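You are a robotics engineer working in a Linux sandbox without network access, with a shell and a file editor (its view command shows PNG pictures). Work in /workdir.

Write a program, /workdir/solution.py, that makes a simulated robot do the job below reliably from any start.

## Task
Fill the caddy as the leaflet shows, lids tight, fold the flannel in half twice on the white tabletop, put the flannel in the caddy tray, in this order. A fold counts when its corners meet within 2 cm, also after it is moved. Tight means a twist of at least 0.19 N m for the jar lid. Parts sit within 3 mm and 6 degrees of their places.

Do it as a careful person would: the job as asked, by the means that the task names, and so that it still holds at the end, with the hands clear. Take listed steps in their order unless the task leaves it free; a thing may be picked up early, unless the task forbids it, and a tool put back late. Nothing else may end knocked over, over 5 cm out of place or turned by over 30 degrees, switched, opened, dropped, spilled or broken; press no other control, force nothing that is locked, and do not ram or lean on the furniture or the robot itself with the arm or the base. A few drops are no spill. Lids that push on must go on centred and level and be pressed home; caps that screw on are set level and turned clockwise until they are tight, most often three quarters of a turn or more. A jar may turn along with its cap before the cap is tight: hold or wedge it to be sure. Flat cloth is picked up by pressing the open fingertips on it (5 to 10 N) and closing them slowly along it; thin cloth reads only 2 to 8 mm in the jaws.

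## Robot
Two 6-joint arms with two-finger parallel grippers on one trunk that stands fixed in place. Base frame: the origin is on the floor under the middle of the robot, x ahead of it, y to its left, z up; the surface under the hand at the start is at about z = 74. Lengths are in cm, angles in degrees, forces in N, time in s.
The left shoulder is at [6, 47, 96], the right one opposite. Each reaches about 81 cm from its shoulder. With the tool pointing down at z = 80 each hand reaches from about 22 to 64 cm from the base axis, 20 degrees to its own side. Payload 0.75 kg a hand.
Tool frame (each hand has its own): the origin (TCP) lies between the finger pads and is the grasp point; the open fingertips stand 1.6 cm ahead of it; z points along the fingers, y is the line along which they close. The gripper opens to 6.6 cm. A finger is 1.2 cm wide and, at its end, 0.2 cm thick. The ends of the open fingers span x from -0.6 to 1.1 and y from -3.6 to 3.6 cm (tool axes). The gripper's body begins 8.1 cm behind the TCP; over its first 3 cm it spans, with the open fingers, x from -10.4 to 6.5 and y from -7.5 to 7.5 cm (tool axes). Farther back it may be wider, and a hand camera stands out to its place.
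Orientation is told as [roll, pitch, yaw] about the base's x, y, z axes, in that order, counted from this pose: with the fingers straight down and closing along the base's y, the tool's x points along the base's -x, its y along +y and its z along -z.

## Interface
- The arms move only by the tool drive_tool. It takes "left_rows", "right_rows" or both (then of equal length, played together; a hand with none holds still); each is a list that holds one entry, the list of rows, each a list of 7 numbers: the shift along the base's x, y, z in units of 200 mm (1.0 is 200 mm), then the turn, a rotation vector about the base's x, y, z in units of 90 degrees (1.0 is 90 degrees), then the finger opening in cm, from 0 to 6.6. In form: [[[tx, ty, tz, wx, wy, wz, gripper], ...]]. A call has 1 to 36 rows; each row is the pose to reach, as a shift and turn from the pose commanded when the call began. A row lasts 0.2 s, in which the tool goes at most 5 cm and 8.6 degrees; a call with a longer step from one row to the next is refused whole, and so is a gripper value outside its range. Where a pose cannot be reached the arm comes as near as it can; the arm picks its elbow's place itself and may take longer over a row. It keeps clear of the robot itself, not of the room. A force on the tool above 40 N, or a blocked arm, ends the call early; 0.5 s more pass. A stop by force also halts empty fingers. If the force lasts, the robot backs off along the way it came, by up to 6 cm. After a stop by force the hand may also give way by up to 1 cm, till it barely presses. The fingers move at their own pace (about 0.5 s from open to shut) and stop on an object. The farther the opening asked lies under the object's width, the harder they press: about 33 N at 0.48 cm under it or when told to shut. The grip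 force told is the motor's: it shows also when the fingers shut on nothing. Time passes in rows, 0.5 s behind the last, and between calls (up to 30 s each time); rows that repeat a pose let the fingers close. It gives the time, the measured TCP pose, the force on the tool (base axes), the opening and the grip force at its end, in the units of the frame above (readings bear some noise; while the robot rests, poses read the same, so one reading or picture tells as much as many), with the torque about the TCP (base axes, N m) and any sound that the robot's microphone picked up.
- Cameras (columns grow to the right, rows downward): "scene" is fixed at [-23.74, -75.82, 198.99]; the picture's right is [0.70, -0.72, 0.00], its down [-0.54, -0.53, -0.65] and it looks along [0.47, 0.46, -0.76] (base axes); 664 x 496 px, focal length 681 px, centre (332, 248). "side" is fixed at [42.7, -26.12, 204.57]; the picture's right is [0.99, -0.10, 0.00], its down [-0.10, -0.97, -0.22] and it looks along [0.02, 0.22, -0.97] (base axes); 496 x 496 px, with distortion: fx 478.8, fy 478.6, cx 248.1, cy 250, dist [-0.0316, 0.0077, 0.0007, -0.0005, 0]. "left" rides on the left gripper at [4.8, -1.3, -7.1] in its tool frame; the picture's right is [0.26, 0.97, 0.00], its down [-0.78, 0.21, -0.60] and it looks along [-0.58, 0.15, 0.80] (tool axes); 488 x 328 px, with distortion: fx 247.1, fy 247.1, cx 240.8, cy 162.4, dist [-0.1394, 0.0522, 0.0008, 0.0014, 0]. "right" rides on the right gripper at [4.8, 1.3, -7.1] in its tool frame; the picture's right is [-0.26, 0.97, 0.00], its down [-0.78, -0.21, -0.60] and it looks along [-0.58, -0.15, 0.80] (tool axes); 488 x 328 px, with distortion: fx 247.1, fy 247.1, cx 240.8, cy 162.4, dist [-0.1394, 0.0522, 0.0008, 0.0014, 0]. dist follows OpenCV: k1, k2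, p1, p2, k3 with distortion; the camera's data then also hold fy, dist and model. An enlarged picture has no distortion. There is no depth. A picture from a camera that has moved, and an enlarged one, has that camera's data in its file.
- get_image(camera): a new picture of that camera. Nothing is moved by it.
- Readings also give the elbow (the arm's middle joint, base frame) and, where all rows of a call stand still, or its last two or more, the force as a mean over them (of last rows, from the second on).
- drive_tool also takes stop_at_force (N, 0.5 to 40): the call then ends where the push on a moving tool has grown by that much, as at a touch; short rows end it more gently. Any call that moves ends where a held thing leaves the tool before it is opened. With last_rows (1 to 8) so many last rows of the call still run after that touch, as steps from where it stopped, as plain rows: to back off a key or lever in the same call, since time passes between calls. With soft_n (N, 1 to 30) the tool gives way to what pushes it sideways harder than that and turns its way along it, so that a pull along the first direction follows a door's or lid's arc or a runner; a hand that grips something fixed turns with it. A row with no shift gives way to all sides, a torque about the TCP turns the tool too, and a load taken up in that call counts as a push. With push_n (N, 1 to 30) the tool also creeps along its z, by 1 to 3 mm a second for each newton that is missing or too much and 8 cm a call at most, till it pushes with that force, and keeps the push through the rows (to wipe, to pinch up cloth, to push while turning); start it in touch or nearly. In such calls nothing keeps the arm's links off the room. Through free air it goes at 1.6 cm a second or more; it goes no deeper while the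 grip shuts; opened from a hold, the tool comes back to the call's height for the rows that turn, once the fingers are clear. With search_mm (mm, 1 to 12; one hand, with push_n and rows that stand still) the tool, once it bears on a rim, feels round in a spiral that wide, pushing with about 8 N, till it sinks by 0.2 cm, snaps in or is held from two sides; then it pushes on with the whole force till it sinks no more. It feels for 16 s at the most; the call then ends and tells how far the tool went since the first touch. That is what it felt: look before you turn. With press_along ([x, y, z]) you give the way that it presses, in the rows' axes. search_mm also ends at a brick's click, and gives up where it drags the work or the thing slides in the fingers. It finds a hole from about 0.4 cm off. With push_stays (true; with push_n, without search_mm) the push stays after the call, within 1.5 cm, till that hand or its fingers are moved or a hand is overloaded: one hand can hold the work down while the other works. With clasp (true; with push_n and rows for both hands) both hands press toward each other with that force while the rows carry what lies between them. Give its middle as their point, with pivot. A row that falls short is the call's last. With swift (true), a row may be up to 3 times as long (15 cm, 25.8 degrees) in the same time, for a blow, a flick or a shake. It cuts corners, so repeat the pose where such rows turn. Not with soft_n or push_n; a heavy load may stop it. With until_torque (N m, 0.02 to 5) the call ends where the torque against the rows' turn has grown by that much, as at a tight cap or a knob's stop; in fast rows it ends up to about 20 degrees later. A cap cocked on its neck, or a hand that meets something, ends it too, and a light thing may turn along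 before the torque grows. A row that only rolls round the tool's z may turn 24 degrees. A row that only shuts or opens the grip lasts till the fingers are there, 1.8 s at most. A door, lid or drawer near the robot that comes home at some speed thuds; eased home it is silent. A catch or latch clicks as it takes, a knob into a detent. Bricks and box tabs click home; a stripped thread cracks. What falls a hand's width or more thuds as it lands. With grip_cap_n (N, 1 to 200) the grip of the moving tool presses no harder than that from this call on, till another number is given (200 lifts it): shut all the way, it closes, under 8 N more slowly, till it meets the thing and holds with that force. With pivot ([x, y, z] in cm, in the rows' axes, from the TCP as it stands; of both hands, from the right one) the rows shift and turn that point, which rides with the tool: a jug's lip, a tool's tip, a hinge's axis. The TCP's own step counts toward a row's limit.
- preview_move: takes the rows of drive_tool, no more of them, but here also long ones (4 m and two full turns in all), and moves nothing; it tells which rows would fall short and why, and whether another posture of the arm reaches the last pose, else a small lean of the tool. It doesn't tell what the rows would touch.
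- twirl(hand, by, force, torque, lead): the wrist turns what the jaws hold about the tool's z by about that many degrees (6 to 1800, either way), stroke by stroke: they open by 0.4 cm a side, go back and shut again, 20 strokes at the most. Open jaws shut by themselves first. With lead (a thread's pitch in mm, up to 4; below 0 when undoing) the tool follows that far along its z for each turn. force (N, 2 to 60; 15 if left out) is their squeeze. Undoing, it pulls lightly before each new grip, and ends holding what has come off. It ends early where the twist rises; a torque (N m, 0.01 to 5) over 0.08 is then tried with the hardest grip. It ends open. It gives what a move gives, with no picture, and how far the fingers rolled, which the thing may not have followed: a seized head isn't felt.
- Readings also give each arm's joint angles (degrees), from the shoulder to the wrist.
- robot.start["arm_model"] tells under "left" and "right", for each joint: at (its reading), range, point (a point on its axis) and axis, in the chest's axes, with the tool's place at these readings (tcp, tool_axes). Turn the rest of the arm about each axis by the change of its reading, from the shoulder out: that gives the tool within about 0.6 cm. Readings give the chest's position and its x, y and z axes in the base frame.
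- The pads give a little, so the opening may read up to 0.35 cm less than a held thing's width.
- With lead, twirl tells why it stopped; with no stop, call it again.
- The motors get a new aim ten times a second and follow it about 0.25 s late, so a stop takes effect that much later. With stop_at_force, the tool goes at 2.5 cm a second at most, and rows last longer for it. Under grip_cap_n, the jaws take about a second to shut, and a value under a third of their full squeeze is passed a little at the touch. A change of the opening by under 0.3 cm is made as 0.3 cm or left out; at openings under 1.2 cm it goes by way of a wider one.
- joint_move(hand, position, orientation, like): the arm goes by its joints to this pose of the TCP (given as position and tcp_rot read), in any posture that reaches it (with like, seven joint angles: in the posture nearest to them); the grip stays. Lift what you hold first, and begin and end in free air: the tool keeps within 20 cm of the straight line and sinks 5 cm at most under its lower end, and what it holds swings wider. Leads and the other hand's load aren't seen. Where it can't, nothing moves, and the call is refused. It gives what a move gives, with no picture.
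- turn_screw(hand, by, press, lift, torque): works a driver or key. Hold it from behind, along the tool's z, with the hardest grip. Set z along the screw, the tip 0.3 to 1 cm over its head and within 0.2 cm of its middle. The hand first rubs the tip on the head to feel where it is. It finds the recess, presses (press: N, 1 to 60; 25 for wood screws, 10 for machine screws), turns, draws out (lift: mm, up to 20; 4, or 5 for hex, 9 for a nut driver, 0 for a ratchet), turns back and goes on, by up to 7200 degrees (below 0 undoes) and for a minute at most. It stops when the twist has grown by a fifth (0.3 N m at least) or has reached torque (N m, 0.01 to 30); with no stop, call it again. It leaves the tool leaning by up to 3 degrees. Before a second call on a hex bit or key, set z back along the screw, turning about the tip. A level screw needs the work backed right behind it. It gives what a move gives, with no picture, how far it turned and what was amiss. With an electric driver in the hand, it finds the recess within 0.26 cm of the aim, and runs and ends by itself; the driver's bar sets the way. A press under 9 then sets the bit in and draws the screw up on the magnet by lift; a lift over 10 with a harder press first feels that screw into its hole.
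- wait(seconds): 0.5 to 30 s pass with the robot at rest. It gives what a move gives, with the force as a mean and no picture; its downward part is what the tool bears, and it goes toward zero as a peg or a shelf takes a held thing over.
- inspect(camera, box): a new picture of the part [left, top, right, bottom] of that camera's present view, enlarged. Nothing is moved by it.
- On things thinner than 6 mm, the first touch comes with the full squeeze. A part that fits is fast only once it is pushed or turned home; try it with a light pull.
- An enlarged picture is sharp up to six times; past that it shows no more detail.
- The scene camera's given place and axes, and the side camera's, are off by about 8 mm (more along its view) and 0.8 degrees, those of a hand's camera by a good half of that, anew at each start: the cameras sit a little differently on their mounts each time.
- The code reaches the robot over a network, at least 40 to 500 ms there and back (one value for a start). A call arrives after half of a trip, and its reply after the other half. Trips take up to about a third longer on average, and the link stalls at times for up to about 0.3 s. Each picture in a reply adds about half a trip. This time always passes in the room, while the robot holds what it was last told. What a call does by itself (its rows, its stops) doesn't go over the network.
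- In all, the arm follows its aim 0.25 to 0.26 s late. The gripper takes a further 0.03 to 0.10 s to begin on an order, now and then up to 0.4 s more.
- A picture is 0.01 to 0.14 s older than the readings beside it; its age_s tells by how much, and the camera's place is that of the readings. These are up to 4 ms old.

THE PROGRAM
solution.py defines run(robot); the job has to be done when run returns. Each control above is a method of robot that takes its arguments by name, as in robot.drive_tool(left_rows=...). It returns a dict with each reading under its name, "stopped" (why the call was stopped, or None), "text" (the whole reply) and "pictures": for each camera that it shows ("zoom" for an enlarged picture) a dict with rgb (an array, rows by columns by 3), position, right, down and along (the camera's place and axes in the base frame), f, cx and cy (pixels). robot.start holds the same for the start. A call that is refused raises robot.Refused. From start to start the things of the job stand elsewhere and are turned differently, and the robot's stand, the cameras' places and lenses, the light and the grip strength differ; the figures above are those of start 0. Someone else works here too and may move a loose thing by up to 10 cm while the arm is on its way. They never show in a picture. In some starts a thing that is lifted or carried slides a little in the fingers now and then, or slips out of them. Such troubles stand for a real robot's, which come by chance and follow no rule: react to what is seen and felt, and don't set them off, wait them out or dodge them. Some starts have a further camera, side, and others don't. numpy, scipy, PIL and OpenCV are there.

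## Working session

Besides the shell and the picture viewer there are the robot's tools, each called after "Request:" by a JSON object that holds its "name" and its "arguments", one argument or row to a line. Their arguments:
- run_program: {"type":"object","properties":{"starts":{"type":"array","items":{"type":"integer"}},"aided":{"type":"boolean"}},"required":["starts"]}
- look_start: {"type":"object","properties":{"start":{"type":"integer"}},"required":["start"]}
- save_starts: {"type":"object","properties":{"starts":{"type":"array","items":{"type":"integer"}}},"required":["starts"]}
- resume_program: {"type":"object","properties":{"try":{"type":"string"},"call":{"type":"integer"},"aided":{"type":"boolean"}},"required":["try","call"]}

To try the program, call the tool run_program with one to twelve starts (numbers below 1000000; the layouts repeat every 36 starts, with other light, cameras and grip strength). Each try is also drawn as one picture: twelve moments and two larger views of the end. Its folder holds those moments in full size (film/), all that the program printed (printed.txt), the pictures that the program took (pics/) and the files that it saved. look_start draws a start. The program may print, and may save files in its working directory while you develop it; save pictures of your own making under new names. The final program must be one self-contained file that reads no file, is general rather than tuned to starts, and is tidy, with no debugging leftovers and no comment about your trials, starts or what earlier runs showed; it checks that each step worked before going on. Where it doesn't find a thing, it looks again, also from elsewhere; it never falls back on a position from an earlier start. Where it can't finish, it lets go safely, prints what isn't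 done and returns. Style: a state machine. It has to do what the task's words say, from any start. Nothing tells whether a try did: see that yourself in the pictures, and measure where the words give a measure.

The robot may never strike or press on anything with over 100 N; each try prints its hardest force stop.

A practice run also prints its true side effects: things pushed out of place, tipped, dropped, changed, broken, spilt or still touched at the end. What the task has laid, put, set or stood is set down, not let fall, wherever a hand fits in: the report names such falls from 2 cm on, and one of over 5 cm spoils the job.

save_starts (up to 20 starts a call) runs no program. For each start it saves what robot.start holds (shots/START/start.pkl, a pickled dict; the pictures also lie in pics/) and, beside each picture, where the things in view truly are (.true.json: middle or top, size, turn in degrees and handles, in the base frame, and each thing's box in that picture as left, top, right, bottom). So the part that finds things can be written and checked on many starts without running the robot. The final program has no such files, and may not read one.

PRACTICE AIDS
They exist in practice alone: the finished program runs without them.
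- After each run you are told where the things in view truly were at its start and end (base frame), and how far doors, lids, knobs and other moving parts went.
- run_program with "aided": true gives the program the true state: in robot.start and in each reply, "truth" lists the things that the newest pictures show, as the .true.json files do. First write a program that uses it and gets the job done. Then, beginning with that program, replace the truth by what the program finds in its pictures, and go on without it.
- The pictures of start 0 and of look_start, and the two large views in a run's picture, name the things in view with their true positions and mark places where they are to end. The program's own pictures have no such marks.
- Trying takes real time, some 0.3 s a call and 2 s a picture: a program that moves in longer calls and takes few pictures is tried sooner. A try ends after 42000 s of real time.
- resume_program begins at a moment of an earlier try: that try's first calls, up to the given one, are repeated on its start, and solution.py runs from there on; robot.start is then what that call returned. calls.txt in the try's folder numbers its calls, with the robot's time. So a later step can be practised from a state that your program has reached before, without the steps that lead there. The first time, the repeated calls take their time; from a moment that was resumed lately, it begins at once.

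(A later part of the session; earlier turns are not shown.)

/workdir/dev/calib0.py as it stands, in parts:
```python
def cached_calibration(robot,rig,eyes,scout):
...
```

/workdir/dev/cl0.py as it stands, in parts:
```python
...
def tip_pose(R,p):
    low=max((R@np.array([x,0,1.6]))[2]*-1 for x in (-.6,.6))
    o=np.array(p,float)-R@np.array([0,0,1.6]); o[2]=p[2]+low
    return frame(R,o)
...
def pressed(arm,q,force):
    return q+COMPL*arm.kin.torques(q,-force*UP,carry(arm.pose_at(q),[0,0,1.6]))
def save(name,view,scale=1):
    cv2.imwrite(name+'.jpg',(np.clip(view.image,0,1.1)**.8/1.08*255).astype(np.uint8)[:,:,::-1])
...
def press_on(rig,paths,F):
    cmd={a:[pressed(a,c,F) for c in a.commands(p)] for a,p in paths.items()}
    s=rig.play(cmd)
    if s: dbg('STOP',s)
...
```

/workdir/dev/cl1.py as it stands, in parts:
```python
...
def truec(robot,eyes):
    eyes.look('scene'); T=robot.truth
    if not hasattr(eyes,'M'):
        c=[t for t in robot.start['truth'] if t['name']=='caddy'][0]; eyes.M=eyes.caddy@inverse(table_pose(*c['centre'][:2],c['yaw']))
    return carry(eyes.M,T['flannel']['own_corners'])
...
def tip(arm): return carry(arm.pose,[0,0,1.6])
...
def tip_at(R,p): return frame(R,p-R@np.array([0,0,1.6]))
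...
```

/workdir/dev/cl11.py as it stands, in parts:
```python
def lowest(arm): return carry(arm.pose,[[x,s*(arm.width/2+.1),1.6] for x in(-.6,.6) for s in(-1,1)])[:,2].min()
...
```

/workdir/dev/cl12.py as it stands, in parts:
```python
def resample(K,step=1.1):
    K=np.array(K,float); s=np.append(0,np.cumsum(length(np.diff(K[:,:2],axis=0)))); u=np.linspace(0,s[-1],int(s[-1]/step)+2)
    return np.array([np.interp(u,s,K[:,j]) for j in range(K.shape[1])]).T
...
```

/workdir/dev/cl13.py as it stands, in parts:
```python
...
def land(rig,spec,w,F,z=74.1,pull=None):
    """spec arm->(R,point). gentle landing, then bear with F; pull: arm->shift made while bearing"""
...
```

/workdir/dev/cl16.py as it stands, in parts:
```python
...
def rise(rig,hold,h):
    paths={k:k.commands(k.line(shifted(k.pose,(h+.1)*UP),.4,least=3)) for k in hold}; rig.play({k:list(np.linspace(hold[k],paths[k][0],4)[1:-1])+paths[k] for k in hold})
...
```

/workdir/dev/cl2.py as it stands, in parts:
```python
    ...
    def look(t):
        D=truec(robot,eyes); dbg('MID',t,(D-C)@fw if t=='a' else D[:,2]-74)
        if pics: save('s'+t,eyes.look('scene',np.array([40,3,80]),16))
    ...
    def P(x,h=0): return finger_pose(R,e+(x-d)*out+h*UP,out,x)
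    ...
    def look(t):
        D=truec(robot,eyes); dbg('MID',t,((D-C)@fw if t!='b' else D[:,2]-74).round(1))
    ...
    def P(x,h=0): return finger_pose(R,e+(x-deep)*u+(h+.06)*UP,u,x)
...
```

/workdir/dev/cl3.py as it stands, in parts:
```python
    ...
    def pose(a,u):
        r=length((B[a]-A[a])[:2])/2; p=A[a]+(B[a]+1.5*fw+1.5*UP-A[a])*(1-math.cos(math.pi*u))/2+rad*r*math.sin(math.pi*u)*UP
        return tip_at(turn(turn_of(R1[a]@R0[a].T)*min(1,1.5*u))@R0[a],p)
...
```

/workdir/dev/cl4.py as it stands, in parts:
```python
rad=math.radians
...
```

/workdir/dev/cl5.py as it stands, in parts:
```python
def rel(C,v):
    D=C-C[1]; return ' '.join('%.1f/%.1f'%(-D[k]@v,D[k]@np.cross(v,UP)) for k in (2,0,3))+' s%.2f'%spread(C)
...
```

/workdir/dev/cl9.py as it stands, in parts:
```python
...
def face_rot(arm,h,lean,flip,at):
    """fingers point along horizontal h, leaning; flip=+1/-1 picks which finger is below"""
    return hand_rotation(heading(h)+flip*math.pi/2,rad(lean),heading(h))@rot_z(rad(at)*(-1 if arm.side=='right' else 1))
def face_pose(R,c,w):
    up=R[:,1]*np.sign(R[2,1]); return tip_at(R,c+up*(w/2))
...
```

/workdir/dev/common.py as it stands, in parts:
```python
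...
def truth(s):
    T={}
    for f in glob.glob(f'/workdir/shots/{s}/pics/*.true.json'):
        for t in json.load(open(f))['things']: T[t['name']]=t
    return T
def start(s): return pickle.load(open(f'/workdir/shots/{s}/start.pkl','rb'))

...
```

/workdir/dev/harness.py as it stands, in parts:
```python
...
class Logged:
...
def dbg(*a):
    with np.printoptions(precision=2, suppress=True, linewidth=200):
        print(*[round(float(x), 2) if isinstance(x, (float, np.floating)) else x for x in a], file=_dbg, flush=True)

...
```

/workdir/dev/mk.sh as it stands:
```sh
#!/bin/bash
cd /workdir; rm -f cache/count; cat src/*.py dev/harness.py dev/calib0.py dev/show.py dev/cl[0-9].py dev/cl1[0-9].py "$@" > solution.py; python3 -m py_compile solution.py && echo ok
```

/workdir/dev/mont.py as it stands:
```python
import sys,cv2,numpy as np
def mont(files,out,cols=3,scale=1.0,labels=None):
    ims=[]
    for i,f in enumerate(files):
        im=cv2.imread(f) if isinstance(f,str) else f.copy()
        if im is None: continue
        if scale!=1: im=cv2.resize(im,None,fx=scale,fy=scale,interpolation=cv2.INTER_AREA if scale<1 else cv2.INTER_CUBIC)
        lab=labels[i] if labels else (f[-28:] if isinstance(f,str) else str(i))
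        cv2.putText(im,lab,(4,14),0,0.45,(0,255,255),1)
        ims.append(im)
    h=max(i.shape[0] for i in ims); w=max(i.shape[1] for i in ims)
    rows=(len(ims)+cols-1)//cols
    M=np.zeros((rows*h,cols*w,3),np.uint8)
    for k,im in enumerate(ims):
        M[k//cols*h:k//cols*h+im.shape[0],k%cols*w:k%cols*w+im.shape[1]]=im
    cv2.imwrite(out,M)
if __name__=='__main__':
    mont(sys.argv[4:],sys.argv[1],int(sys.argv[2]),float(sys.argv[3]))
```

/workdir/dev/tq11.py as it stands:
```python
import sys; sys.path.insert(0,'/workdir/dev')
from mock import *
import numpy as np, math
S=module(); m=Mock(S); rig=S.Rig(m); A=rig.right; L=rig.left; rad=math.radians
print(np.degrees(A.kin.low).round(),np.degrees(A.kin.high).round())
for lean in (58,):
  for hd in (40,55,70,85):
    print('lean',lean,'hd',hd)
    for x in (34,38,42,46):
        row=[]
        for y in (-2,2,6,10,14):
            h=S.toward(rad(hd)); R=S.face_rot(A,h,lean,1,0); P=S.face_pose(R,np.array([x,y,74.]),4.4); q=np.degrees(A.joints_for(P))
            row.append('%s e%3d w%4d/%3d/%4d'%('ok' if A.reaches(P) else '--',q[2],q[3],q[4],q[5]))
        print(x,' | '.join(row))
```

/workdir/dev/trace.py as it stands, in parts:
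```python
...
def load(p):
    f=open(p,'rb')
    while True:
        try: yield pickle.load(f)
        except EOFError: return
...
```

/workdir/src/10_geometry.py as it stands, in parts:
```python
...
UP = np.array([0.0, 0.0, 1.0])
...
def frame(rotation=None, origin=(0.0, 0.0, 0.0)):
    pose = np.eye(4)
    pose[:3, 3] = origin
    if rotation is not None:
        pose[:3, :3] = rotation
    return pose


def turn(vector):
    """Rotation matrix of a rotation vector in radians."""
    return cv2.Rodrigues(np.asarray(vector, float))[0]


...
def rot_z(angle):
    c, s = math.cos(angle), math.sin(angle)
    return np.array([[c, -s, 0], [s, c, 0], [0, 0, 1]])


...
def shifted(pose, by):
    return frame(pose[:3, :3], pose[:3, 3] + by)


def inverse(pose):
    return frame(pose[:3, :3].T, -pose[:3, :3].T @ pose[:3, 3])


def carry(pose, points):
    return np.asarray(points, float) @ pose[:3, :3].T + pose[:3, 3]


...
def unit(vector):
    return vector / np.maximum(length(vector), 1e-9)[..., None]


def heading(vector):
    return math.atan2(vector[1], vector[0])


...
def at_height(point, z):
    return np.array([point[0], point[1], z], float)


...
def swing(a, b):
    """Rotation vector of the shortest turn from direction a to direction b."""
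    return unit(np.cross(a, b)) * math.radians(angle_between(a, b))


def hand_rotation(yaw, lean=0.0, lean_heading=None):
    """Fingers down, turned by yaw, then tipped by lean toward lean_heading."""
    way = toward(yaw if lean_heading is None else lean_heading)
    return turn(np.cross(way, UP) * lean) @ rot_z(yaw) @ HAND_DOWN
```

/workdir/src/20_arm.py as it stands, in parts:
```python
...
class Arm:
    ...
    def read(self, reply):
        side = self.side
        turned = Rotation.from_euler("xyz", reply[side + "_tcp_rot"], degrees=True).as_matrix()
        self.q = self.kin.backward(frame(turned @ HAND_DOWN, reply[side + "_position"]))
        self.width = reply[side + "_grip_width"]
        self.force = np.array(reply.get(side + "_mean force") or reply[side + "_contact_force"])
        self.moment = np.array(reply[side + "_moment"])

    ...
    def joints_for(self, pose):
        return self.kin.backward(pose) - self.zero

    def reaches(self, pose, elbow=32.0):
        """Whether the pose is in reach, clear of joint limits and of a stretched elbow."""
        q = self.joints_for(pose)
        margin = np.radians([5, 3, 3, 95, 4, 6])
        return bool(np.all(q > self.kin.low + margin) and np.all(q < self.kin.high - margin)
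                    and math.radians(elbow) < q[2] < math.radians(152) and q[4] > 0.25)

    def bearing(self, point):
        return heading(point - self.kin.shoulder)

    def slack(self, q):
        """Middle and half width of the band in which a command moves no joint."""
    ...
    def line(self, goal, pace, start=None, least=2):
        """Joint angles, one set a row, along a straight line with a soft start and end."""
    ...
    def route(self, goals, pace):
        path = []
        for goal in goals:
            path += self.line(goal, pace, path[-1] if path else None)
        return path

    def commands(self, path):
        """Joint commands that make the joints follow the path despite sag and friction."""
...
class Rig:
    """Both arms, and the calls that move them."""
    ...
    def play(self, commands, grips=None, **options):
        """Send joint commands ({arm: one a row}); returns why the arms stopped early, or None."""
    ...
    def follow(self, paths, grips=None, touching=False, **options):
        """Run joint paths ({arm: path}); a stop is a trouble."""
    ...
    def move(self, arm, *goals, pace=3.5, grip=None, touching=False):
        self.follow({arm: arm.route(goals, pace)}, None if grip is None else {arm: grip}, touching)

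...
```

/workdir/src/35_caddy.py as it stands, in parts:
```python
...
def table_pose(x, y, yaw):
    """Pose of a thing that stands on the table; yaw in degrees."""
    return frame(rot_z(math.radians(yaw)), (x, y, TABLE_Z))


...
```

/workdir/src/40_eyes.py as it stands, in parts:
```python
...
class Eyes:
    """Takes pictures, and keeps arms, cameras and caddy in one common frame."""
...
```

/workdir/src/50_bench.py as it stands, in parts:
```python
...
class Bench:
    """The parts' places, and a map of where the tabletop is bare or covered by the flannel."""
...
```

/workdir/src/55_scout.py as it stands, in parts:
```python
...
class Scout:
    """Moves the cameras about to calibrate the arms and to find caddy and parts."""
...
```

```bash
cd /workdir; sed -i 's/for hd in (40,55,70,85)/for hd in (-15,0,15,100,115)/; s/for x in (34,38,42,46)/for x in (38,44,50)/; s/for y in (-2,2,6,10,14)/for y in (0,6,12,18)/' dev/tq11.py; python3 dev/tq11.py | tail -n +2; grep -n -A12 'HAND_BOXES =' src/50_bench.py
```

```text
lean 58 hd -15
38 ok e 63 w -63/ 70/  30 | -- e 25 w -58/ 81/  13 | -- e 11 w -58/ 87/   7 | -- e 11 w -57/ 88/   7
44 ok e 53 w -64/ 68/  23 | -- e 11 w -58/ 81/   4 | -- e 11 w -58/ 82/   4 | -- e 11 w -58/ 84/   4
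50 -- e 37 w -63/ 67/  12 | -- e 11 w -58/ 76/   1 | -- e 11 w -58/ 79/   1 | -- e 11 w -58/ 80/   2
lean 58 hd 0
38 ok e 79 w -76/ 56/  35 | ok e 57 w -68/ 61/  22 | -- e 11 w -58/ 73/   0 | -- e 11 w -58/ 75/   0
44 ok e 72 w -76/ 52/  29 | -- e 47 w -67/ 58/  14 | -- e 11 w -58/ 69/  -3 | -- e 11 w -58/ 71/  -3
50 ok e 61 w -74/ 49/  20 | -- e 26 w -61/ 59/   0 | -- e 11 w -58/ 65/  -6 | -- e 11 w -58/ 67/  -6
lean 58 hd 15
38 -- e 92 w -94/ 44/  43 | -- e 74 w -82/ 46/  28 | -- e 48 w -69/ 50/  11 | -- e 11 w -57/ 61/  -9
44 -- e 84 w -95/ 39/  37 | -- e 65 w -81/ 41/  21 | -- e 35 w -64/ 48/   0 | -- e 11 w -56/ 56/ -12
50 -- e 75 w -92/ 34/  28 | ok e 53 w -75/ 38/   9 | -- e 11 w -54/ 50/ -17 | -- e 11 w -55/ 52/ -16
lean 58 hd 100
38 -- e 89 w  89/ 46/ 138 | -- e 76 w  85/ 43/ 149 | ok e 58 w  77/ 41/ 164 | -- e 25 w  59/ 44/-169
44 ok e 74 w  79/ 50/ 149 | ok e 59 w  74/ 48/ 161 | -- e 33 w  64/ 49/-179 | -- e 11 w  55/ 52/-164
50 ok e 53 w  69/ 56/ 162 | -- e 28 w  62/ 57/ 179 | -- e 11 w  57/ 58/-169 | -- e 11 w  56/ 56/-166
lean 58 hd 115
38 ok e 76 w  72/ 59/ 145 | ok e 60 w  70/ 58/ 156 | -- e 35 w  64/ 60/ 172 | -- e 11 w  58/ 63/-172
44 ok e 57 w  66/ 66/ 155 | -- e 33 w  62/ 67/ 169 | -- e 11 w  58/ 69/-176 | -- e 11 w  58/ 66/-174
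50 -- e 11 w  58/ 80/ 176 | -- e 11 w  58/ 76/ 179 | -- e 11 w  58/ 73/-178 | -- e 11 w  58/ 70/-175
9:HAND_BOXES = ((-10.4, 6.5, 7.5, -8.1), (2.5, 6.8, 3.7, -6.0))
10-HAND_CORNERS = np.array([(x, side * y, z) for x, y, z in ((-10.4, 4, -8.1), (6.8, 4, -6), (-3, 7.5, -8.1),
11-                                                         (3, 7.5, -8.1), (0, 4, 1.6)) for side in (-1, 1)])
12-PLATFORM_EDGE, PLATFORM_TOP = 17.5, 84.0
13-
14-
15-def hand_gap(points, width):
16-    """How far the hand, open that wide, stays from points given in its own frame."""
17-    x, y, z = points[:, 0], np.abs(points[:, 1]), points[:, 2]
18-    low, high, thick = (np.interp(-z, -FINGER[:, 0], FINGER[:, k]) for k in (1, 2, 3))
19-    boxes = ((low, high, width / 2 + thick, FINGER[0, 0]), *HAND_BOXES)
20-    return min(np.max([a - x, x - b, y - half, z - front], axis=0).min(initial=9.0) for a, b, half, front in boxes)
21-
```

```bash
cd /workdir; ls runs/075_start33/ | tr '\n' ' '; grep -h -A4 FOLD2 runs/075_start33/debug.txt | cut -c1-170; python3 - <<'E'
import cv2,numpy as np,glob
ims=[]
for d in sorted(glob.glob('runs/075_*')):
    t=open(d+'/debug.txt').read()
    if 'lift (1.3' in t: ims+= [cv2.imread(d+'/g1.jpg'),cv2.imread(d+'/t4.jpg')]
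ims=[cv2.resize(i,(480,480*i.shape[0]//i.shape[1])) for i in ims]
cv2.imwrite('view/m.png',np.vstack([np.hstack(ims[:2]),np.hstack(ims[2:4])]))
E
sed -n 1,25p dev/cl12.py | cut -c1-250 | grep -A14 'def resample'
```

```text
calls.txt debug.txt film film.png g0.jpg g1.jpg log.pkl pics printed.txt s0.jpg s1.jpg solution.py t4.jpg FOLD2 lift (0, 7.5) tilt 0 reach 3.3 zt 1.8 off 0.28 
  w0.35/6.59 tip 0.1 -0.2 u[ 4.1  4.2 -3.9 -3.8] y[3.2 3.2 2.8 3. ] 
  w0.35/0.36 tip 0.3 -0.2 u[ 7.5  7.5 -7.5 -7.7] y[1.8 1.7 1.2 1.3] 
  hang z[0.9 0.  0.4] y[-0.6 -0.4 -0.4] along 9.9 up -1.3 END -1.2/-0.3 0.4/-0.2 0.6/-0.3 s1.82
def resample(K,step=1.1):
    K=np.array(K,float); s=np.append(0,np.cumsum(length(np.diff(K[:,:2],axis=0)))); u=np.linspace(0,s[-1],int(s[-1]/step)+2)
    return np.array([np.interp(u,s,K[:,j]) for j in range(K.shape[1])]).T
def lay_two(rig,RS2,zs,end,d,half,hang,lam=0,kind='taut',h=.8):
    L,A=rig.left,rig.right; paths={}; l1=0
    K={'taut':[(hang+5.2,hang+1.2,lam),(9,7,.7*lam),(1.5,h,l1),(0,h,l1)],
       'drag':[(hang+9,hang+.5,10),(hang+7,hang-1.5,8),(hang,hang-3,3),(6,5.5,0),(1.5,h,l1),(0,h,l1)],
       'arc':[(hang+8,hang+1,lam),(hang+5.5,hang-1,lam),(hang-2,hang-3,lam),(4,5.5,.3*lam),(1,h,l1),(0,h,l1)]}[kind]
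    for k,s in ((L,1),(A,-1)):
        paths[k]=[tip_at(turn(np.cross(-d,UP)*rad(l))@RS2[k],np.array([end[0],end[1]+s*half,zs[k]+.35+z])-r*d) for r,z,l in resample(K)]
    rig.follow({k:k.route([shifted(paths[k][0],3*UP)],1.5) for k in paths}); rig.follow({k:k.route([paths[k][0]],1.5)+[k.joints_for(p) for p in paths[k]] for k in paths}); return paths
def let_go(rig,paths,d):
    ws=[1,2,3,4,5,6,6]; rig.play({k:k.commands([k.joints_for(shifted(paths[k][-1],x*(.1*UP+.35*d))) for x in ws]) for k in paths},{k:ws for k in paths})
    both(rig,{k:shifted(k.pose,7*UP+1.5*d+(Y if k is rig.left else -Y)) for k in paths},1.5)
def second_fold2(robot,rig,eyes,C,lays,w=5.2,F=11,rows=3,sl=11.8,sr=3.0,lean=22,xend=34,bias=0):
```

View /workdir/view/m.png

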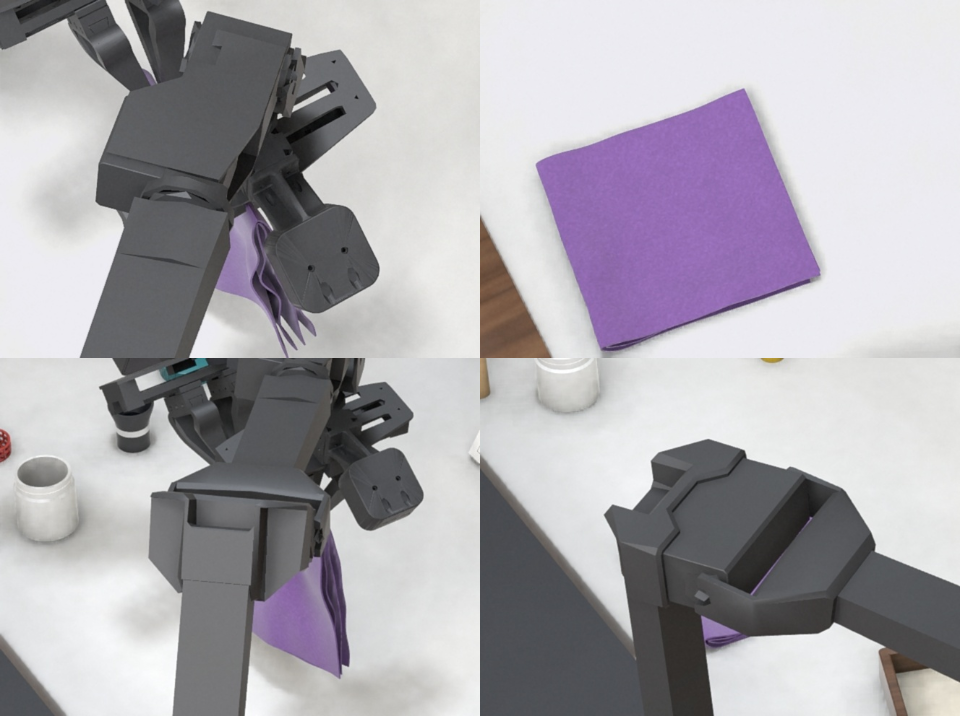

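```bash
cd /workdir; cat dev/harness.py dev/calib0.py | cut -c1-240; grep -h -A8 'def truec' dev/cl[0-9].py | tail -9 | cut -c1-200; for d in runs/075_*; do echo $d $(grep -c 'lift (1.3' $d/debug.txt) $(tail -1 $d/calls.txt | cut -c1-80); done; ls cache
```

```text
# ---- development harness (never part of the final program) ----
import pickle as _pk, time as _tm, os as _os
class Logged:
    def __init__(self, robot):
        self._r = robot; self.start = robot.start; self.Refused = robot.Refused
        self.n = 0; self.truth = {}
        self._f = open('log.pkl', 'wb')
        self._put('start', {}, robot.start)
    def _put(self, name, kw, r):
        d = {k: v for k, v in r.items() if k != 'pictures'}
        d['pictures'] = {c: {k: v for k, v in p.items() if k != 'rgb'} for c, p in r.get('pictures', {}).items()}
        for t in r.get('truth') or []: self.truth[t['name']] = t
        _pk.dump((self.n, name, kw, d), self._f); self._f.flush()
    def __getattr__(self, name):
        fn = getattr(self._r, name)
        def call(**kw):
            self.n += 1
            try: r = fn(**kw)
            except self.Refused as e:
                self._put(name, kw, {'refused': str(e)}); raise
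            self._put(name, kw, r)
            return r
        return call
_dbg = open('debug.txt', 'w')
def dbg(*a):
    with np.printoptions(precision=2, suppress=True, linewidth=200):
        print(*[round(float(x), 2) if isinstance(x, (float, np.floating)) else x for x in a], file=_dbg, flush=True)

def run(robot):
    import traceback
    try: main(robot)
    except Exception: dbg('CRASH',traceback.format_exc()[-700:])
def cached_calibration(robot,rig,eyes,scout):
    key='/workdir/cache/c2_'+'_'.join(str(v) for v in robot.start['left_position']+robot.start['right_position'])
    if _os.path.exists(key):
        eyes.errors,eyes.caddy=_pk.load(open(key,'rb'))
        for arm,errors in zip(rig.arms,eyes.errors.reshape(2,12)): arm.zero,arm.mount=np.radians(errors[:6]),arm.given_mount@nudge(errors[6:])
    else:
        for k in range(3):
            try: scout.calibrate(); break
            except Trouble as e: dbg('TROUBLE',e)
        _pk.dump((eyes.errors,eyes.caddy),open(key,'wb'))
def counter():
    f='/workdir/cache/count'; import fcntl
    with open(f,'a+') as h:
        fcntl.flock(h,fcntl.LOCK_EX); h.seek(0); n=len(h.read()); h.write('x')
    return n
def truec(robot,eyes):
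    eyes.look('scene'); T=robot.truth
    if not hasattr(eyes,'M'):
        c=[t for t in robot.start['truth'] if t['name']=='caddy'][0]; eyes.M=eyes.caddy@inverse(table_pose(*c['centre'][:2],c['yaw']))
    return carry(eyes.M,T['flannel']['own_corners'])
def fold1(robot,rig,eyes,xend=29,yend=2):
    L,Rr=rig.left,rig.right
    C=drag(robot,rig,eyes,27); lean=math.radians(14)
    along=unit(at_height(C[3]+C[0]-C[2]-C[1],0)); sd=4
runs/075_start105 1 67 154.1 s inspect
runs/075_start141 0 67 157.8 s inspect
runs/075_start177 1 68 149.8 s inspect
runs/075_start213 0 71 160.7 s inspect
runs/075_start249 0 70 161.2 s inspect
runs/075_start33 0 69 148.2 s inspect
30.04_18.71_107.89_33.73_-10.19_98.45
30.94_17.19_105.59_33.55_-10.81_100.19
31.71_15.64_106.28_31.88_-15.2_102.43
31.73_15.6_106.66_33.14_-11.85_100.89
31.83_15.4_103.73_33.19_-11.96_105.09
31.84_15.34_105.65_27.61_-8.43_106.67
32.42_14.13_105.42_34.0_-9.26_100.13
32.89_12.68_104.44_31.5_-15.83_104.6
35.11_22.63_102.36_38.6_-15.67_98.41
35.33_22.29_97.95_34.0_-9.47_102.58
36.64_20.06_102.4_33.2_-11.87_101.1
36.66_19.93_103.2_28.11_-6.42_108.28
36.91_19.55_102.04_26.61_-11.16_106.73
37.67_17.92_99.99_34.01_-9.18_99.9
37.73_24.89_99.34_28.14_-6.4_104.36
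38.64_15.48_95.7_31.99_-14.77_100.93
41.68_26.9_104.09_32.91_-12.7_104.52
42.66_25.29_100.22_33.57_-10.73_99.25
c2_30.97_17.05_106.16_33.97_-9.24_102.09
c2_31.46_16.21_107.31_33.23_-11.65_100.08
c2_31.83_15.4_103.73_33.19_-11.96_105.09
c2_32.42_14.13_105.42_34.0_-9.26_100.13
c2_34.81_23.0_106.15_34.5_-7.07_98.74
c2_34.94_22.98_105.03_27.97_-6.91_105.47
c2_35.33_22.29_97.95_34.0_-9.47_102.58
c2_35.93_21.32_106.1_33.99_-9.06_101.08
c2_36.24_25.4_102.46_34.71_-6.38_101.9
c2_36.91_19.55_102.04_26.61_-11.16_106.73
c2_37.67_17.92_99.99_34.01_-9.18_99.9
c2_41.68_26.9_104.09_32.91_-12.7_104.52
c2_41.87_26.8_101.45_33.4_-11.32_103.75
c2_42.17_25.79_102.08_33.28_-11.54_98.52
c2_42.66_25.29_100.22_33.57_-10.73_99.25
cadviews.pk
count
```

```bash
cd /workdir; cat > dev/cl19.py <<'E'
def resumed(raw,run):
    robot=Logged(raw); now=robot.start; robot.start=_pk.load(open('/workdir/runs/%s/log.pkl'%run,'rb'))[3]
    rig=Rig(robot); eyes=Eyes(rig); bench=Bench(eyes); scout=Scout(rig,eyes,bench); cached_calibration(robot,rig,eyes,scout)
    c=[t for t in robot.start['truth'] if t['name']=='caddy'][0]; robot.truth.setdefault('caddy',c)
    for a in rig.arms: a.read(now); a.lag=a.slack(a.q)[0]; a.grip=a.width
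    return robot,rig,eyes,bench,scout
def spine_of(robot,eyes,v):
    O=carry(eyes.M,robot.truth['flannel']['corners']); O=O[np.argsort(O@v)]; d=unit(at_height(O[2]-O[3],0)); n=np.cross(d,UP); n*=np.sign(n@v); return at_height(O[2:].mean(0),74),n
def slide_packet(rig,arm,p0,h0,p1,h1,lean=12,F=5,stay=False):
    def R(p,h): return min((hand_rotation(h+s,rad(lean),arm.bearing(p)) for s in (0,math.pi)),key=lambda R:abs(arm.joints_for(tip_at(R,p))[5]))
    def level(R): y=R[:,1]; return turn(swing(y,unit(at_height(y,0))))@R
    R0=level(R(p0,h0)); R1=rot_z(h1-h0)@R0; rig.move(arm,tip_pose(R0,p0+10*UP)); hold,a=land(rig,{arm:(R0,p0)},6.6,F,74.3); z=a[arm][2]
    press_on(rig,{arm:[arm.joints_for(tip_pose(rot_z((h1-h0)*u)@R0,at_height(p0+(p1-p0)*u,z))) for u in np.linspace(0,1,16)]},F)
    if not stay: rise(rig,{arm:arm.q+arm.lag},8)
def scoop(robot,rig,eyes,e,v,lean=58,w=5.0,F=2,steps=(-.3,1.0,3.0,5.5)):
    A=rig.right; R=face_rot(A,-v,lean,1,0); P=lambda d,z=0: face_pose(R,e-d*v+z*UP,w+.3); log=[]
    rig.move(A,frame(hand_rotation(heading(-v)+.9),e+6*v-4*Y+22*UP)); rig.move(A,P(-1.5,8),P(-1.5,1.2),grip=w); rig.follow({A:A.line(P(-1.5,.6),1,least=3)})
    press_on(rig,{A:A.line(P(-1.5,-.1),.3,least=3)},4); z=lowest(A)-74; log.append('z%.2f'%z); C=truec(robot,eyes); save('k0',eyes.look('right',e,4))
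    d0=-1.5
    for i,d in enumerate(steps):
        press_on(rig,{A:[A.joints_for(P(x,z+.1*max(x-1,0))) for x in np.linspace(d0,d,5)]},F if d<=1 else 0); d0=d
        D=truec(robot,eyes); save('k%d'%(i+1),eyes.look('right',e-d*v,5)); log.append('\n  d%.1f at %.1f z %.2f f %s moved %s'%(d,-(carry(A.pose,[0,np.sign(-A.pose[2,1])*w/2,1.6])-e)@v,lowest(A)-74,A.force.round(),((C-D)@v).round(1)))
    dbg('SCOOP',*log)
E
cat > dev/exp59.py <<'E'
def main(raw):
    robot,rig,eyes,bench,scout=resumed(raw,'075_start105'); L,A=rig.left,rig.right
    G=truec(robot,eyes); e,v=spine_of(robot,eyes,-X); dbg(rel(G,v),e,v)
    slide_packet(rig,L,e-6*v,heading(-v),np.array([48,3,74]),0.1); rig.move(L,frame(hand_rotation(0),(32,38,100)))
    G=truec(robot,eyes); e,v=spine_of(robot,eyes,-X); dbg(rel(G,v),e,v)
    scoop(robot,rig,eyes,e,v)
E
cat dev/grid.sh; dev/mk.sh dev/exp59.py
```

```text
#!/bin/bash
# usage: grid.sh RUN scale name1 name2 ...
cd /workdir; r=$1; sc=$2; shift 2; python3 - <<P
import glob,cv2,numpy as np,re
ds=glob.glob('runs/${r}_*'); names="$*".split()
def var(d):
    m=re.search(r'VAR (\d+)',open(d+'/debug.txt').read()); return int(m.group(1)) if m else 0
rows=[]; W,H=int(664*$sc),int(496*$sc)
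for d in sorted(ds,key=var):
    row=[]
    for n in names:
        im=cv2.imread(f'{d}/{n}.jpg'); im=np.zeros((H,W,3),np.uint8) if im is None else cv2.resize(im,(W,H),interpolation=cv2.INTER_AREA)
        cv2.putText(im,f'{var(d)}:{d.split("start")[1]} {n}',(3,14),0,.5,(0,200,255),1); row.append(im)
    rows.append(np.hstack(row))
cv2.imwrite('view/m.png',np.vstack(rows))
P
ok
```

Request:
{"name": "resume_program", "arguments": {
  "try": "075_start105",
  "call": 67,
  "aided": true
}}

```text
start 105: the program ran to its end; ended at 154 s after 0 calls; force stops 0; side effects: none; picture: runs/076_start105/film.png
truly, at the start (base frame, cm): caddy middle [46.9, -31.1, 75.5], turned 70.0 degrees; soaking jar middle [32.6, 27.9, 76.8], turned -9.0 degrees; ring sieve middle [32.9, 40.0, 76.3], turned 20.0 degrees; silver wash bottle middle [48.6, 54.3, 78.5], turned 135.0 degrees; eye loupe middle [44.2, 34.2, 76.2], turned -122.0 degrees; ring brush middle [26.3, 32.2, 78.5], turned -59.0 degrees; jar lid middle [54.0, 41.6, 74.7], turned 42.0 degrees; bottle cap middle [50.0, 23.3, 75.0], turned -127.0 degrees; flannel middle [47.0, 6.3, 74.2], its own corners [[30.8, 19.1, 74.1], [33.6, -9.3, 74.3], [63.2, -6.6, 74.1], [60.5, 21.9, 74.1]], 97% lying open; white tabletop top [56.2, 7.5, 74.0], turned -90.0 degrees; caddy tray top [42.6, -29.5, 74.8], turned 70.0 degrees
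truly, at the end (base frame, cm): caddy middle [46.9, -31.1, 75.5], turned 70.0 degrees; soaking jar middle [32.6, 27.9, 76.8], turned -9.0 degrees; ring sieve middle [32.9, 40.0, 76.3], turned 20.0 degrees; silver wash bottle middle [48.6, 54.3, 78.5], turned 135.0 degrees; eye loupe middle [44.2, 34.2, 76.2], turned -122.0 degrees; ring brush middle [26.3, 32.2, 78.5], turned -59.0 degrees; jar lid middle [54.0, 41.6, 74.7], turned 42.0 degrees; bottle cap middle [50.0, 23.3, 75.0], turned -127.0 degrees; flannel middle [33.8, -0.6, 74.4], its own corners [[40.3, -8.3, 74.4], [40.3, -8.1, 74.2], [39.4, -8.5, 74.1], [40.1, -8.6, 74.5]], 26% lying open; white tabletop top [56.2, 7.5, 74.0], turned -90.0 degrees; caddy tray top [42.6, -29.5, 74.8], turned 70.0 degrees
```

```bash
cd /workdir; d=$(ls -d runs/076*); echo $d; cat $d/debug.txt | grep -v LAND | cut -c1-200
```

```text
runs/076_start105
CRASH t
                               ~~~~~~~^^^^^^^^^^^^^^^^^^^^
  File "solution.py", line 2950, in resumed
    rig=Rig(robot); eyes=Eyes(rig); bench=Bench(eyes); scout=Scout(rig,eyes,bench); cached_calibration(robot,rig,eyes,scout)
                         ~~~~^^^^^
  File "solution.py", line 852, in __init__
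    self.lenses = {name: View(picture, given_pose(picture), np.ones(3)) for name, picture in pictures.items()}
                         ~~~~^^^^^^^^^^^^^^^^^^^^^^^^^^^^^^^^^^^^^^^^^^
  File "solution.py", line 434, in __init__
    image = cv2.GaussianBlur(picture["rgb"].astype(np.float32), (0, 0), 0.7) / white.astype(np.float32)
                             ~~~~~~~^^^^^^^
KeyError: 'rgb'
```

```bash
cd /workdir; ls runs/075_start105/pics | head -8; cat src/40_eyes.py | sed -n 1,75p
```

```text
000_left.json
000_left.png
000_right.json
000_right.png
000_scene.json
000_scene.png
000_side.json
000_side.png
# ---------------------------------------------------------------- cameras and calibration

# Sections of a finger from its tip backward: z, lowest and highest x, thickness along y (tool axes).
FINGER = np.array([(1.6, -0.6, 0.62, 0.25), (-3.2, -1.0, 1.65, 2.4), (-4.3, -1.5, 2.2, 3.4), (-6.4, -1.5, 2.2, 4.2)])


def finger_points(width):
    """Corners of the fingers' convex pieces, in the tool frame."""
    return [np.array([(x, side * (width / 2 + y), z) for z, low, high, thick in FINGER[k:k + 2]
                      for x in (low, high) for y in (0, thick)])
            for side in (-1, 1) for k in range(len(FINGER) - 1)]


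Sighting = namedtuple("Sighting", "camera q relative weight")


class Eyes:
    """Takes pictures, and keeps arms, cameras and caddy in one common frame."""

    ARM_SPREAD = np.array([1.2, 0.5, 0.5, 2.5, 2.5, 2.5, 0.35, 0.35, 0.4, 0.35, 0.35, 0.35])

    def __init__(self, rig):
        self.rig = rig
        pictures = rig.robot.start["pictures"]
        self.arms = {arm.side: arm for arm in rig.arms}
        self.lenses = {name: View(picture, given_pose(picture), np.ones(3)) for name, picture in pictures.items()}
        self.white = {name: white_of(picture["rgb"]) for name, picture in pictures.items()}
        self.fixed = {name: given_pose(pictures[name]) for name in pictures if name not in self.arms}
        self.errors = np.zeros(24)
        self.sightings = []
        self.caddy = None

    def camera_pose(self, camera):
        arm = self.arms.get(camera)
        return arm.pose @ arm.mount if arm else self.fixed[camera]

    def look(self, camera, at=None, radius=0.0):
        """A new picture; given a point and a radius, enlarged to show that ball."""
        box = None if at is None else self.box(camera, at, radius)
        if box:
            picture = self.rig.robot.inspect(camera=camera, box=box)["pictures"]["zoom"]
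        else:
            picture = self.rig.robot.get_image(camera=camera)["pictures"][camera]
        arm = self.arms.get(camera)
        if arm:
            arm.q = arm.kin.backward(given_pose(picture) @ inverse(arm.given_mount))
        view = View(picture, self.camera_pose(camera), self.white[camera])
        if arm:
            for finger in finger_points(arm.width):
                view.hide(carry(arm.pose, finger))
        return view

    def box(self, camera, at, radius):
        lens = self.lenses[camera]
        local = carry(inverse(self.camera_pose(camera)), at)
        half = max(lens.focal[0] * radius / max(local[2], 1.0), lens.size[1] / 12)
        if half > 0.45 * lens.size[1]:
            return None
        middle = np.clip(lens.image_of(local), half, lens.size - half)
        return [int(v) for v in (*(middle - half), *(middle + half))]

    def note(self, arm, view, fit):
        """Keep what a hand's picture of the caddy tells about the arm."""
        noise = np.linalg.inv(fit.information + 1e-2 * np.eye(6)) + np.diag([0.02] * 3 + [0.04] * 3) ** 2
        self.sightings.append(Sighting(arm.side, arm.q.copy(), inverse(view.pose) @ fit.pose,
                                       np.linalg.cholesky(np.linalg.inv(noise)).T))

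    def residuals(self, values):
        result = []
        for seen in self.sightings:
            arm = self.arms[seen.camera]
            errors = values[:12] if arm is self.rig.left else values[12:24]
            camera = arm.kin.forward(seen.q + np.radians(errors[:6])) @ arm.given_mount @ nudge(errors[6:])
            off = inverse(camera @ seen.relative) @ table_pose(*values[24:])
            result.append(seen.weight @ np.append(off[:3, 3], np.degrees(cv2.Rodrigues(off[:3, :3])[0])))
```

```bash
cd /workdir; python3 - <<'E'
s=open('dev/cl19.py').read()
s=s.replace("    rig=Rig(robot); eyes","    for c,p in robot.start['pictures'].items(): p['rgb']=cv2.imread('/workdir/runs/%s/pics/000_%s.png'%(run,c))[:,:,::-1]\n    rig=Rig(robot); eyes",1)
open('dev/cl19.py','w').write(s)
E
dev/mk.sh dev/exp59.py
```

```text
ok
```

Request:
{"name": "resume_program", "arguments": {
  "try": "075_start105",
  "call": 67,
  "aided": true
}}

```text
start 105: the program ran to its end; ended at 201 s after 29 calls; force stops 0; side effects: flannel is still touched; picture: runs/077_start105/film.png
truly, at the start (base frame, cm): caddy middle [46.9, -31.1, 75.5], turned 70.0 degrees; soaking jar middle [32.6, 27.9, 76.8], turned -9.0 degrees; ring sieve middle [32.9, 40.0, 76.3], turned 20.0 degrees; silver wash bottle middle [48.6, 54.3, 78.5], turned 135.0 degrees; eye loupe middle [44.2, 34.2, 76.2], turned -122.0 degrees; ring brush middle [26.3, 32.2, 78.5], turned -59.0 degrees; jar lid middle [54.0, 41.6, 74.7], turned 42.0 degrees; bottle cap middle [50.0, 23.3, 75.0], turned -127.0 degrees; flannel middle [47.0, 6.3, 74.2], its own corners [[30.8, 19.1, 74.1], [33.6, -9.3, 74.3], [63.2, -6.6, 74.1], [60.5, 21.9, 74.1]], 97% lying open; white tabletop top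 [56.2, 7.5, 74.0], turned -90.0 degrees; caddy tray top [42.6, -29.5, 74.8], turned 70.0 degrees
truly, at the end (base frame, cm): caddy middle [46.9, -31.1, 75.5], turned 70.0 degrees; soaking jar middle [32.6, 27.9, 76.8], turned -9.0 degrees; ring sieve middle [32.9, 40.0, 76.3], turned 20.0 degrees; silver wash bottle middle [48.6, 54.3, 78.5], turned 135.0 degrees; eye loupe middle [44.2, 34.2, 76.2], turned -122.0 degrees; ring brush middle [26.3, 32.2, 78.5], turned -59.0 degrees; jar lid middle [54.0, 41.6, 74.7], turned 42.0 degrees; bottle cap middle [50.0, 23.3, 75.0], turned -127.0 degrees; flannel middle [49.7, 2.4, 74.6], its own corners [[57.5, -3.7, 74.4], [57.5, -3.6, 74.2], [56.7, -4.2, 74.1], [57.5, -4.1, 74.5]], 25% lying open; white tabletop top [56.2, 7.5, 74.0], turned -90.0 degrees; caddy tray top [42.6, -29.5, 74.8], turned 70.0 degrees; leaflet middle [77.1, -5.0, 87.3], turned -91.0 degrees
```

```bash
cd /workdir; d=$(ls -d runs/077*); echo $d; cat $d/debug.txt | grep -v LAND | cut -c1-200; python3 dev/mont.py 2>&1 | tail -1; cat > dev/row.sh <<'E'
#!/bin/bash
# usage: row.sh RUN height cols names...
cd /workdir; r=$1; h=$2; c=$3; shift 3; python3 - <<P
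import glob,cv2,numpy as np,os
ims=[]
for d in sorted(glob.glob('runs/${r}_*')):
    for n in "$*".split():
        im=cv2.imread(f'{d}/{n}.jpg'); H=$h; W=H*4//3
        im=np.zeros((H,W,3),np.uint8) if im is None else cv2.resize(im,(W,H),interpolation=cv2.INTER_AREA)
        cv2.putText(im,d.split("start")[1]+' '+n,(3,14),0,.5,(0,200,255),1); ims.append(im)
while len(ims)%$c: ims.append(ims[0]*0)
cv2.imwrite('view/m.png',np.vstack([np.hstack(ims[i:i+$c]) for i in range(0,len(ims),$c)]))
P
E
chmod +x dev/row.sh; dev/row.sh 077 250 3 k0 k1 k2 k3 k4
```

```text
runs/077_start105
-0.8/-0.5 0.0/-0.2 -0.1/-0.5 s0.99 [26.47  0.86 74.  ] [-0.99  0.13 -0.  ]
-0.9/-0.5 -0.0/-0.2 -0.0/-0.5 s1.00 [41.38  2.03 74.  ] [-1.   -0.09  0.  ]
SCOOP z-0.17 
  d-0.3 at -0.9 z -0.15 f [ -7. -10.   8.] moved [0. 0. 0. 0.] 
  d1.0 at 0.1 z -0.15 f [ -8. -10.   8.] moved [0. 0. 0. 0.] 
  d3.0 at 3.0 z -0.04 f [ -5. -10.   5.] moved [0. 0. 0. 0.] 
  d5.5 at 5.5 z 0.10 f [ -5. -13.   5.] moved [0.8 0.8 0.8 0.8]
IndexError: list index out of range
```

View /workdir/view/m.png

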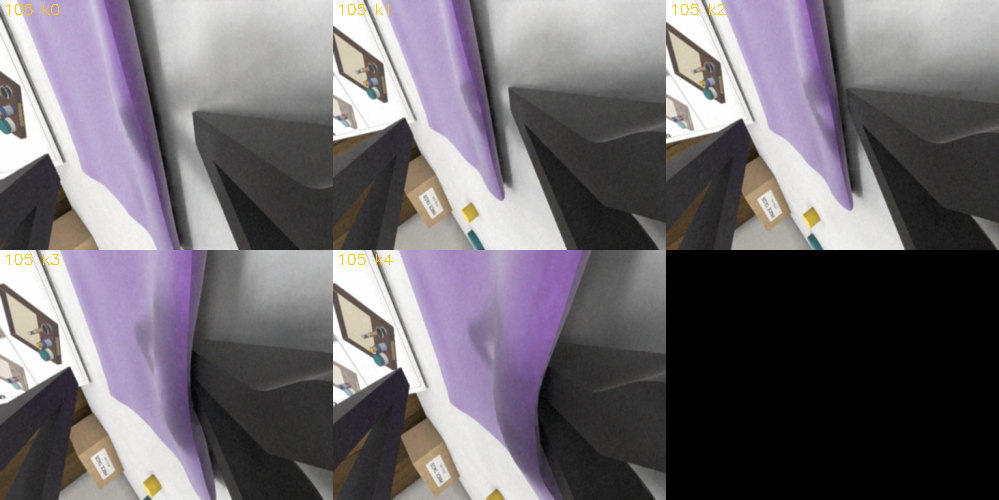

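```bash
cd /workdir; cat >> dev/cl19.py <<'E'
def take_up(robot,rig,eyes,e,v,lean=58,w=5.0,F=2,deep=5.0):
    A=rig.right; R=face_rot(A,-v,lean,1,0); P=lambda d,z=0,x=w+.3: face_pose(R,e-d*v+z*UP,x); log=[]
    rig.move(A,frame(hand_rotation(heading(-v)+.9),e+6*v-4*Y+22*UP)); rig.move(A,P(-1.5,8),P(-1.5,1.2),grip=w); rig.follow({A:A.line(P(-1.5,.6),1,least=3)})
    press_on(rig,{A:A.line(P(-1.5,-.1),.3,least=3)},4); z=lowest(A)-74; C=truec(robot,eyes)
    ds=np.linspace(-1.5,deep,16); cs=A.commands([A.joints_for(P(x,z+.1*max(x-1,0))) for x in ds]); rig.play({A:[pressed(A,c,F*(x<1.5)) for c,x in zip(cs,ds)]})
    D=truec(robot,eyes); moved=((C-D)@v).mean(); log.append('z%.2f moved %.1f'%(z,moved)); save('k0',eyes.look('right'))
    ws=np.linspace(w,0,9)[1:]; cs=A.commands([A.joints_for(P(deep,z+.4+(w-x)*.42,x)) for x in ws])
    if rig.play({A:cs+cs[-1:]*2},{A:ws}): rig.play({A:cs[-1:]*4},{A:0})
    log+=['R%.2f'%A.width,rel(truec(robot,eyes),v)]; a=tip(A); R1=hand_rotation(heading(-v)+math.pi/2,rad(10),heading(-v))
    rig.play({A:A.commands(A.route([tip_at(R,a+3*UP+1.5*v),tip_at(R1,a+15*UP+11*v-9*Y)],1.5))}); D=truec(robot,eyes); log.append('hang %s'%(D-tip(A))[[2,1,0,3],2].round(1)); save('k1',eyes.look('scene',tip(A)-3*UP,11))
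    return log,float(np.clip(tip(A)[2]-D[:,2].mean(),7,13))
def tray_paths(A,cad,Lh,lam=10,h=.8,drag=3):
    tray=carry(cad,[0,4.6,.95]); K=resample([(Lh+drag+2,Lh+2.5,lam),(Lh+drag,Lh,lam),(Lh-2,Lh-3.5,lam),(3,4,lam),(1,h,lam),(0,h,lam)])
    for v in sorted((cad[:3,0],-cad[:3,0]),key=lambda t:t@(tray-A.kin.shoulder)):
        for s in sorted((1,-1),key=lambda s:abs(A.joints_for(tip_at(hand_rotation(heading(v)+s*math.pi/2),tray))[5]-A.q[5])):
            path=[tip_at(hand_rotation(heading(v)+s*math.pi/2,rad(l),heading(-v)),tray+(Lh-7.9-r)*v+(z+.2)*UP) for r,z,l in K]
            if all(A.reaches(p) for p in path): yield v,path
def into_tray(robot,rig,eyes,Lh,log,**kw):
    A=rig.right; T=robot.truth['caddy']; cad=eyes.M@table_pose(*T['centre'][:2],T['yaw']); v,path=next(tray_paths(A,cad,Lh,**kw)); z=74+10.5+Lh+2
    rig.move(A,shifted(A.pose,(z-tip(A)[2])*UP),shifted(path[0],(z-path[0][2,3]+1.6)*UP),path[0],pace=2.5); rig.play({A:A.commands([A.joints_for(p) for p in path])}); log.append('laid '+rel(truec(robot,eyes),v)); save('k2',eyes.look('scene',tip(A),11))
    ws=[1,2,3,4,5,6,6]; rig.play({A:A.commands([A.joints_for(shifted(path[-1],v*w*.4+w*.08*UP)) for w in ws])},{A:ws}); rig.move(A,shifted(A.pose,7*UP+v),pace=2); rig.move(A,shifted(A.pose,6*UP),frame(hand_rotation(.5),(32,-2,96)))
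    G=truec(robot,eyes); save('k3',eyes.look('scene',carry(cad,[0,4.6,1]),13)); O=carry(inverse(cad)@eyes.M,robot.truth['flannel']['corners'])-[0,4.6,0]
    dbg('CARRY',*log,'END',rel(G,v),'in',O.mean(0)[:2].round(1),np.abs(O[:,:2]).max().round(1))
E
cat > dev/exp59.py <<'E'
def main(raw):
    robot,rig,eyes,bench,scout=resumed(raw,'075_start105'); L,A=rig.left,rig.right
    G=truec(robot,eyes); e,v=spine_of(robot,eyes,-X)
    slide_packet(rig,L,e-6*v,heading(-v),np.array([48,3,74]),0.1); rig.move(L,frame(hand_rotation(0),(32,38,100)))
    G=truec(robot,eyes); e,v=spine_of(robot,eyes,-X); dbg(rel(G,v),e,v)
    log,Lh=take_up(robot,rig,eyes,e,v); dbg(log); into_tray(robot,rig,eyes,Lh,log)
E
dev/mk.sh dev/exp59.py
```

```text
ok
```

Request:
{"name": "resume_program", "arguments": {
  "try": "075_start105",
  "call": 67,
  "aided": true
}}

```text
start 105: the program ran to its end; ended at 226 s after 33 calls; force stops 0; side effects: none; picture: runs/078_start105/film.png
truly, at the start (base frame, cm): caddy middle [46.9, -31.1, 75.5], turned 70.0 degrees; soaking jar middle [32.6, 27.9, 76.8], turned -9.0 degrees; ring sieve middle [32.9, 40.0, 76.3], turned 20.0 degrees; silver wash bottle middle [48.6, 54.3, 78.5], turned 135.0 degrees; eye loupe middle [44.2, 34.2, 76.2], turned -122.0 degrees; ring brush middle [26.3, 32.2, 78.5], turned -59.0 degrees; jar lid middle [54.0, 41.6, 74.7], turned 42.0 degrees; bottle cap middle [50.0, 23.3, 75.0], turned -127.0 degrees; flannel middle [47.0, 6.3, 74.2], its own corners [[30.8, 19.1, 74.1], [33.6, -9.3, 74.3], [63.2, -6.6, 74.1], [60.5, 21.9, 74.1]], 97% lying open; white tabletop top [56.2, 7.5, 74.0], turned -90.0 degrees; caddy tray top [42.6, -29.5, 74.8], turned 70.0 degrees
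truly, at the end (base frame, cm): caddy middle [46.9, -31.1, 75.5], turned 70.0 degrees; soaking jar middle [32.6, 27.9, 76.8], turned -9.0 degrees; ring sieve middle [32.9, 40.0, 76.3], turned 20.0 degrees; silver wash bottle middle [48.6, 54.3, 78.5], turned 135.0 degrees; eye loupe middle [44.2, 34.2, 76.2], turned -122.0 degrees; ring brush middle [26.3, 32.2, 78.5], turned -59.0 degrees; jar lid middle [54.0, 41.6, 74.7], turned 42.0 degrees; bottle cap middle [50.0, 23.3, 75.0], turned -127.0 degrees; flannel middle [42.3, -29.8, 75.2], its own corners [[38.1, -20.7, 75.0], [38.3, -20.5, 75.2], [37.9, -20.6, 75.3], [37.7, -21.3, 74.9]], 26% lying open; white tabletop top [56.2, 7.5, 74.0], turned -90.0 degrees; caddy tray top [42.6, -29.5, 74.8], turned 70.0 degrees
```

```bash
cd /workdir; d=$(ls -d runs/078*); cat $d/debug.txt | grep -v LAND | cut -c1-250; dev/row.sh 078 300 2 k0 k1 k2 k3
```

```text
-0.9/-0.5 -0.0/-0.2 -0.1/-0.5 s1.00 [41.32  1.93 74.  ] [-1.  -0.1  0. ]
['z-0.20 moved 0.3', 'R0.31', '-0.9/-0.5 -0.0/-0.2 -0.1/-0.4 s1.00', 'hang [-10.8 -11.2 -11.  -10.5]']
CARRY z-0.20 moved 0.3 R0.31 -0.9/-0.5 -0.0/-0.2 -0.1/-0.4 s1.00 hang [-10.8 -11.2 -11.  -10.5] laid -0.1/0.4 -0.2/0.2 -0.9/0.3 s0.97 END -0.2/0.3 -0.3/0.1 -1.0/0.3 s1.04 in [-0.5 -0. ] 8.1
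```

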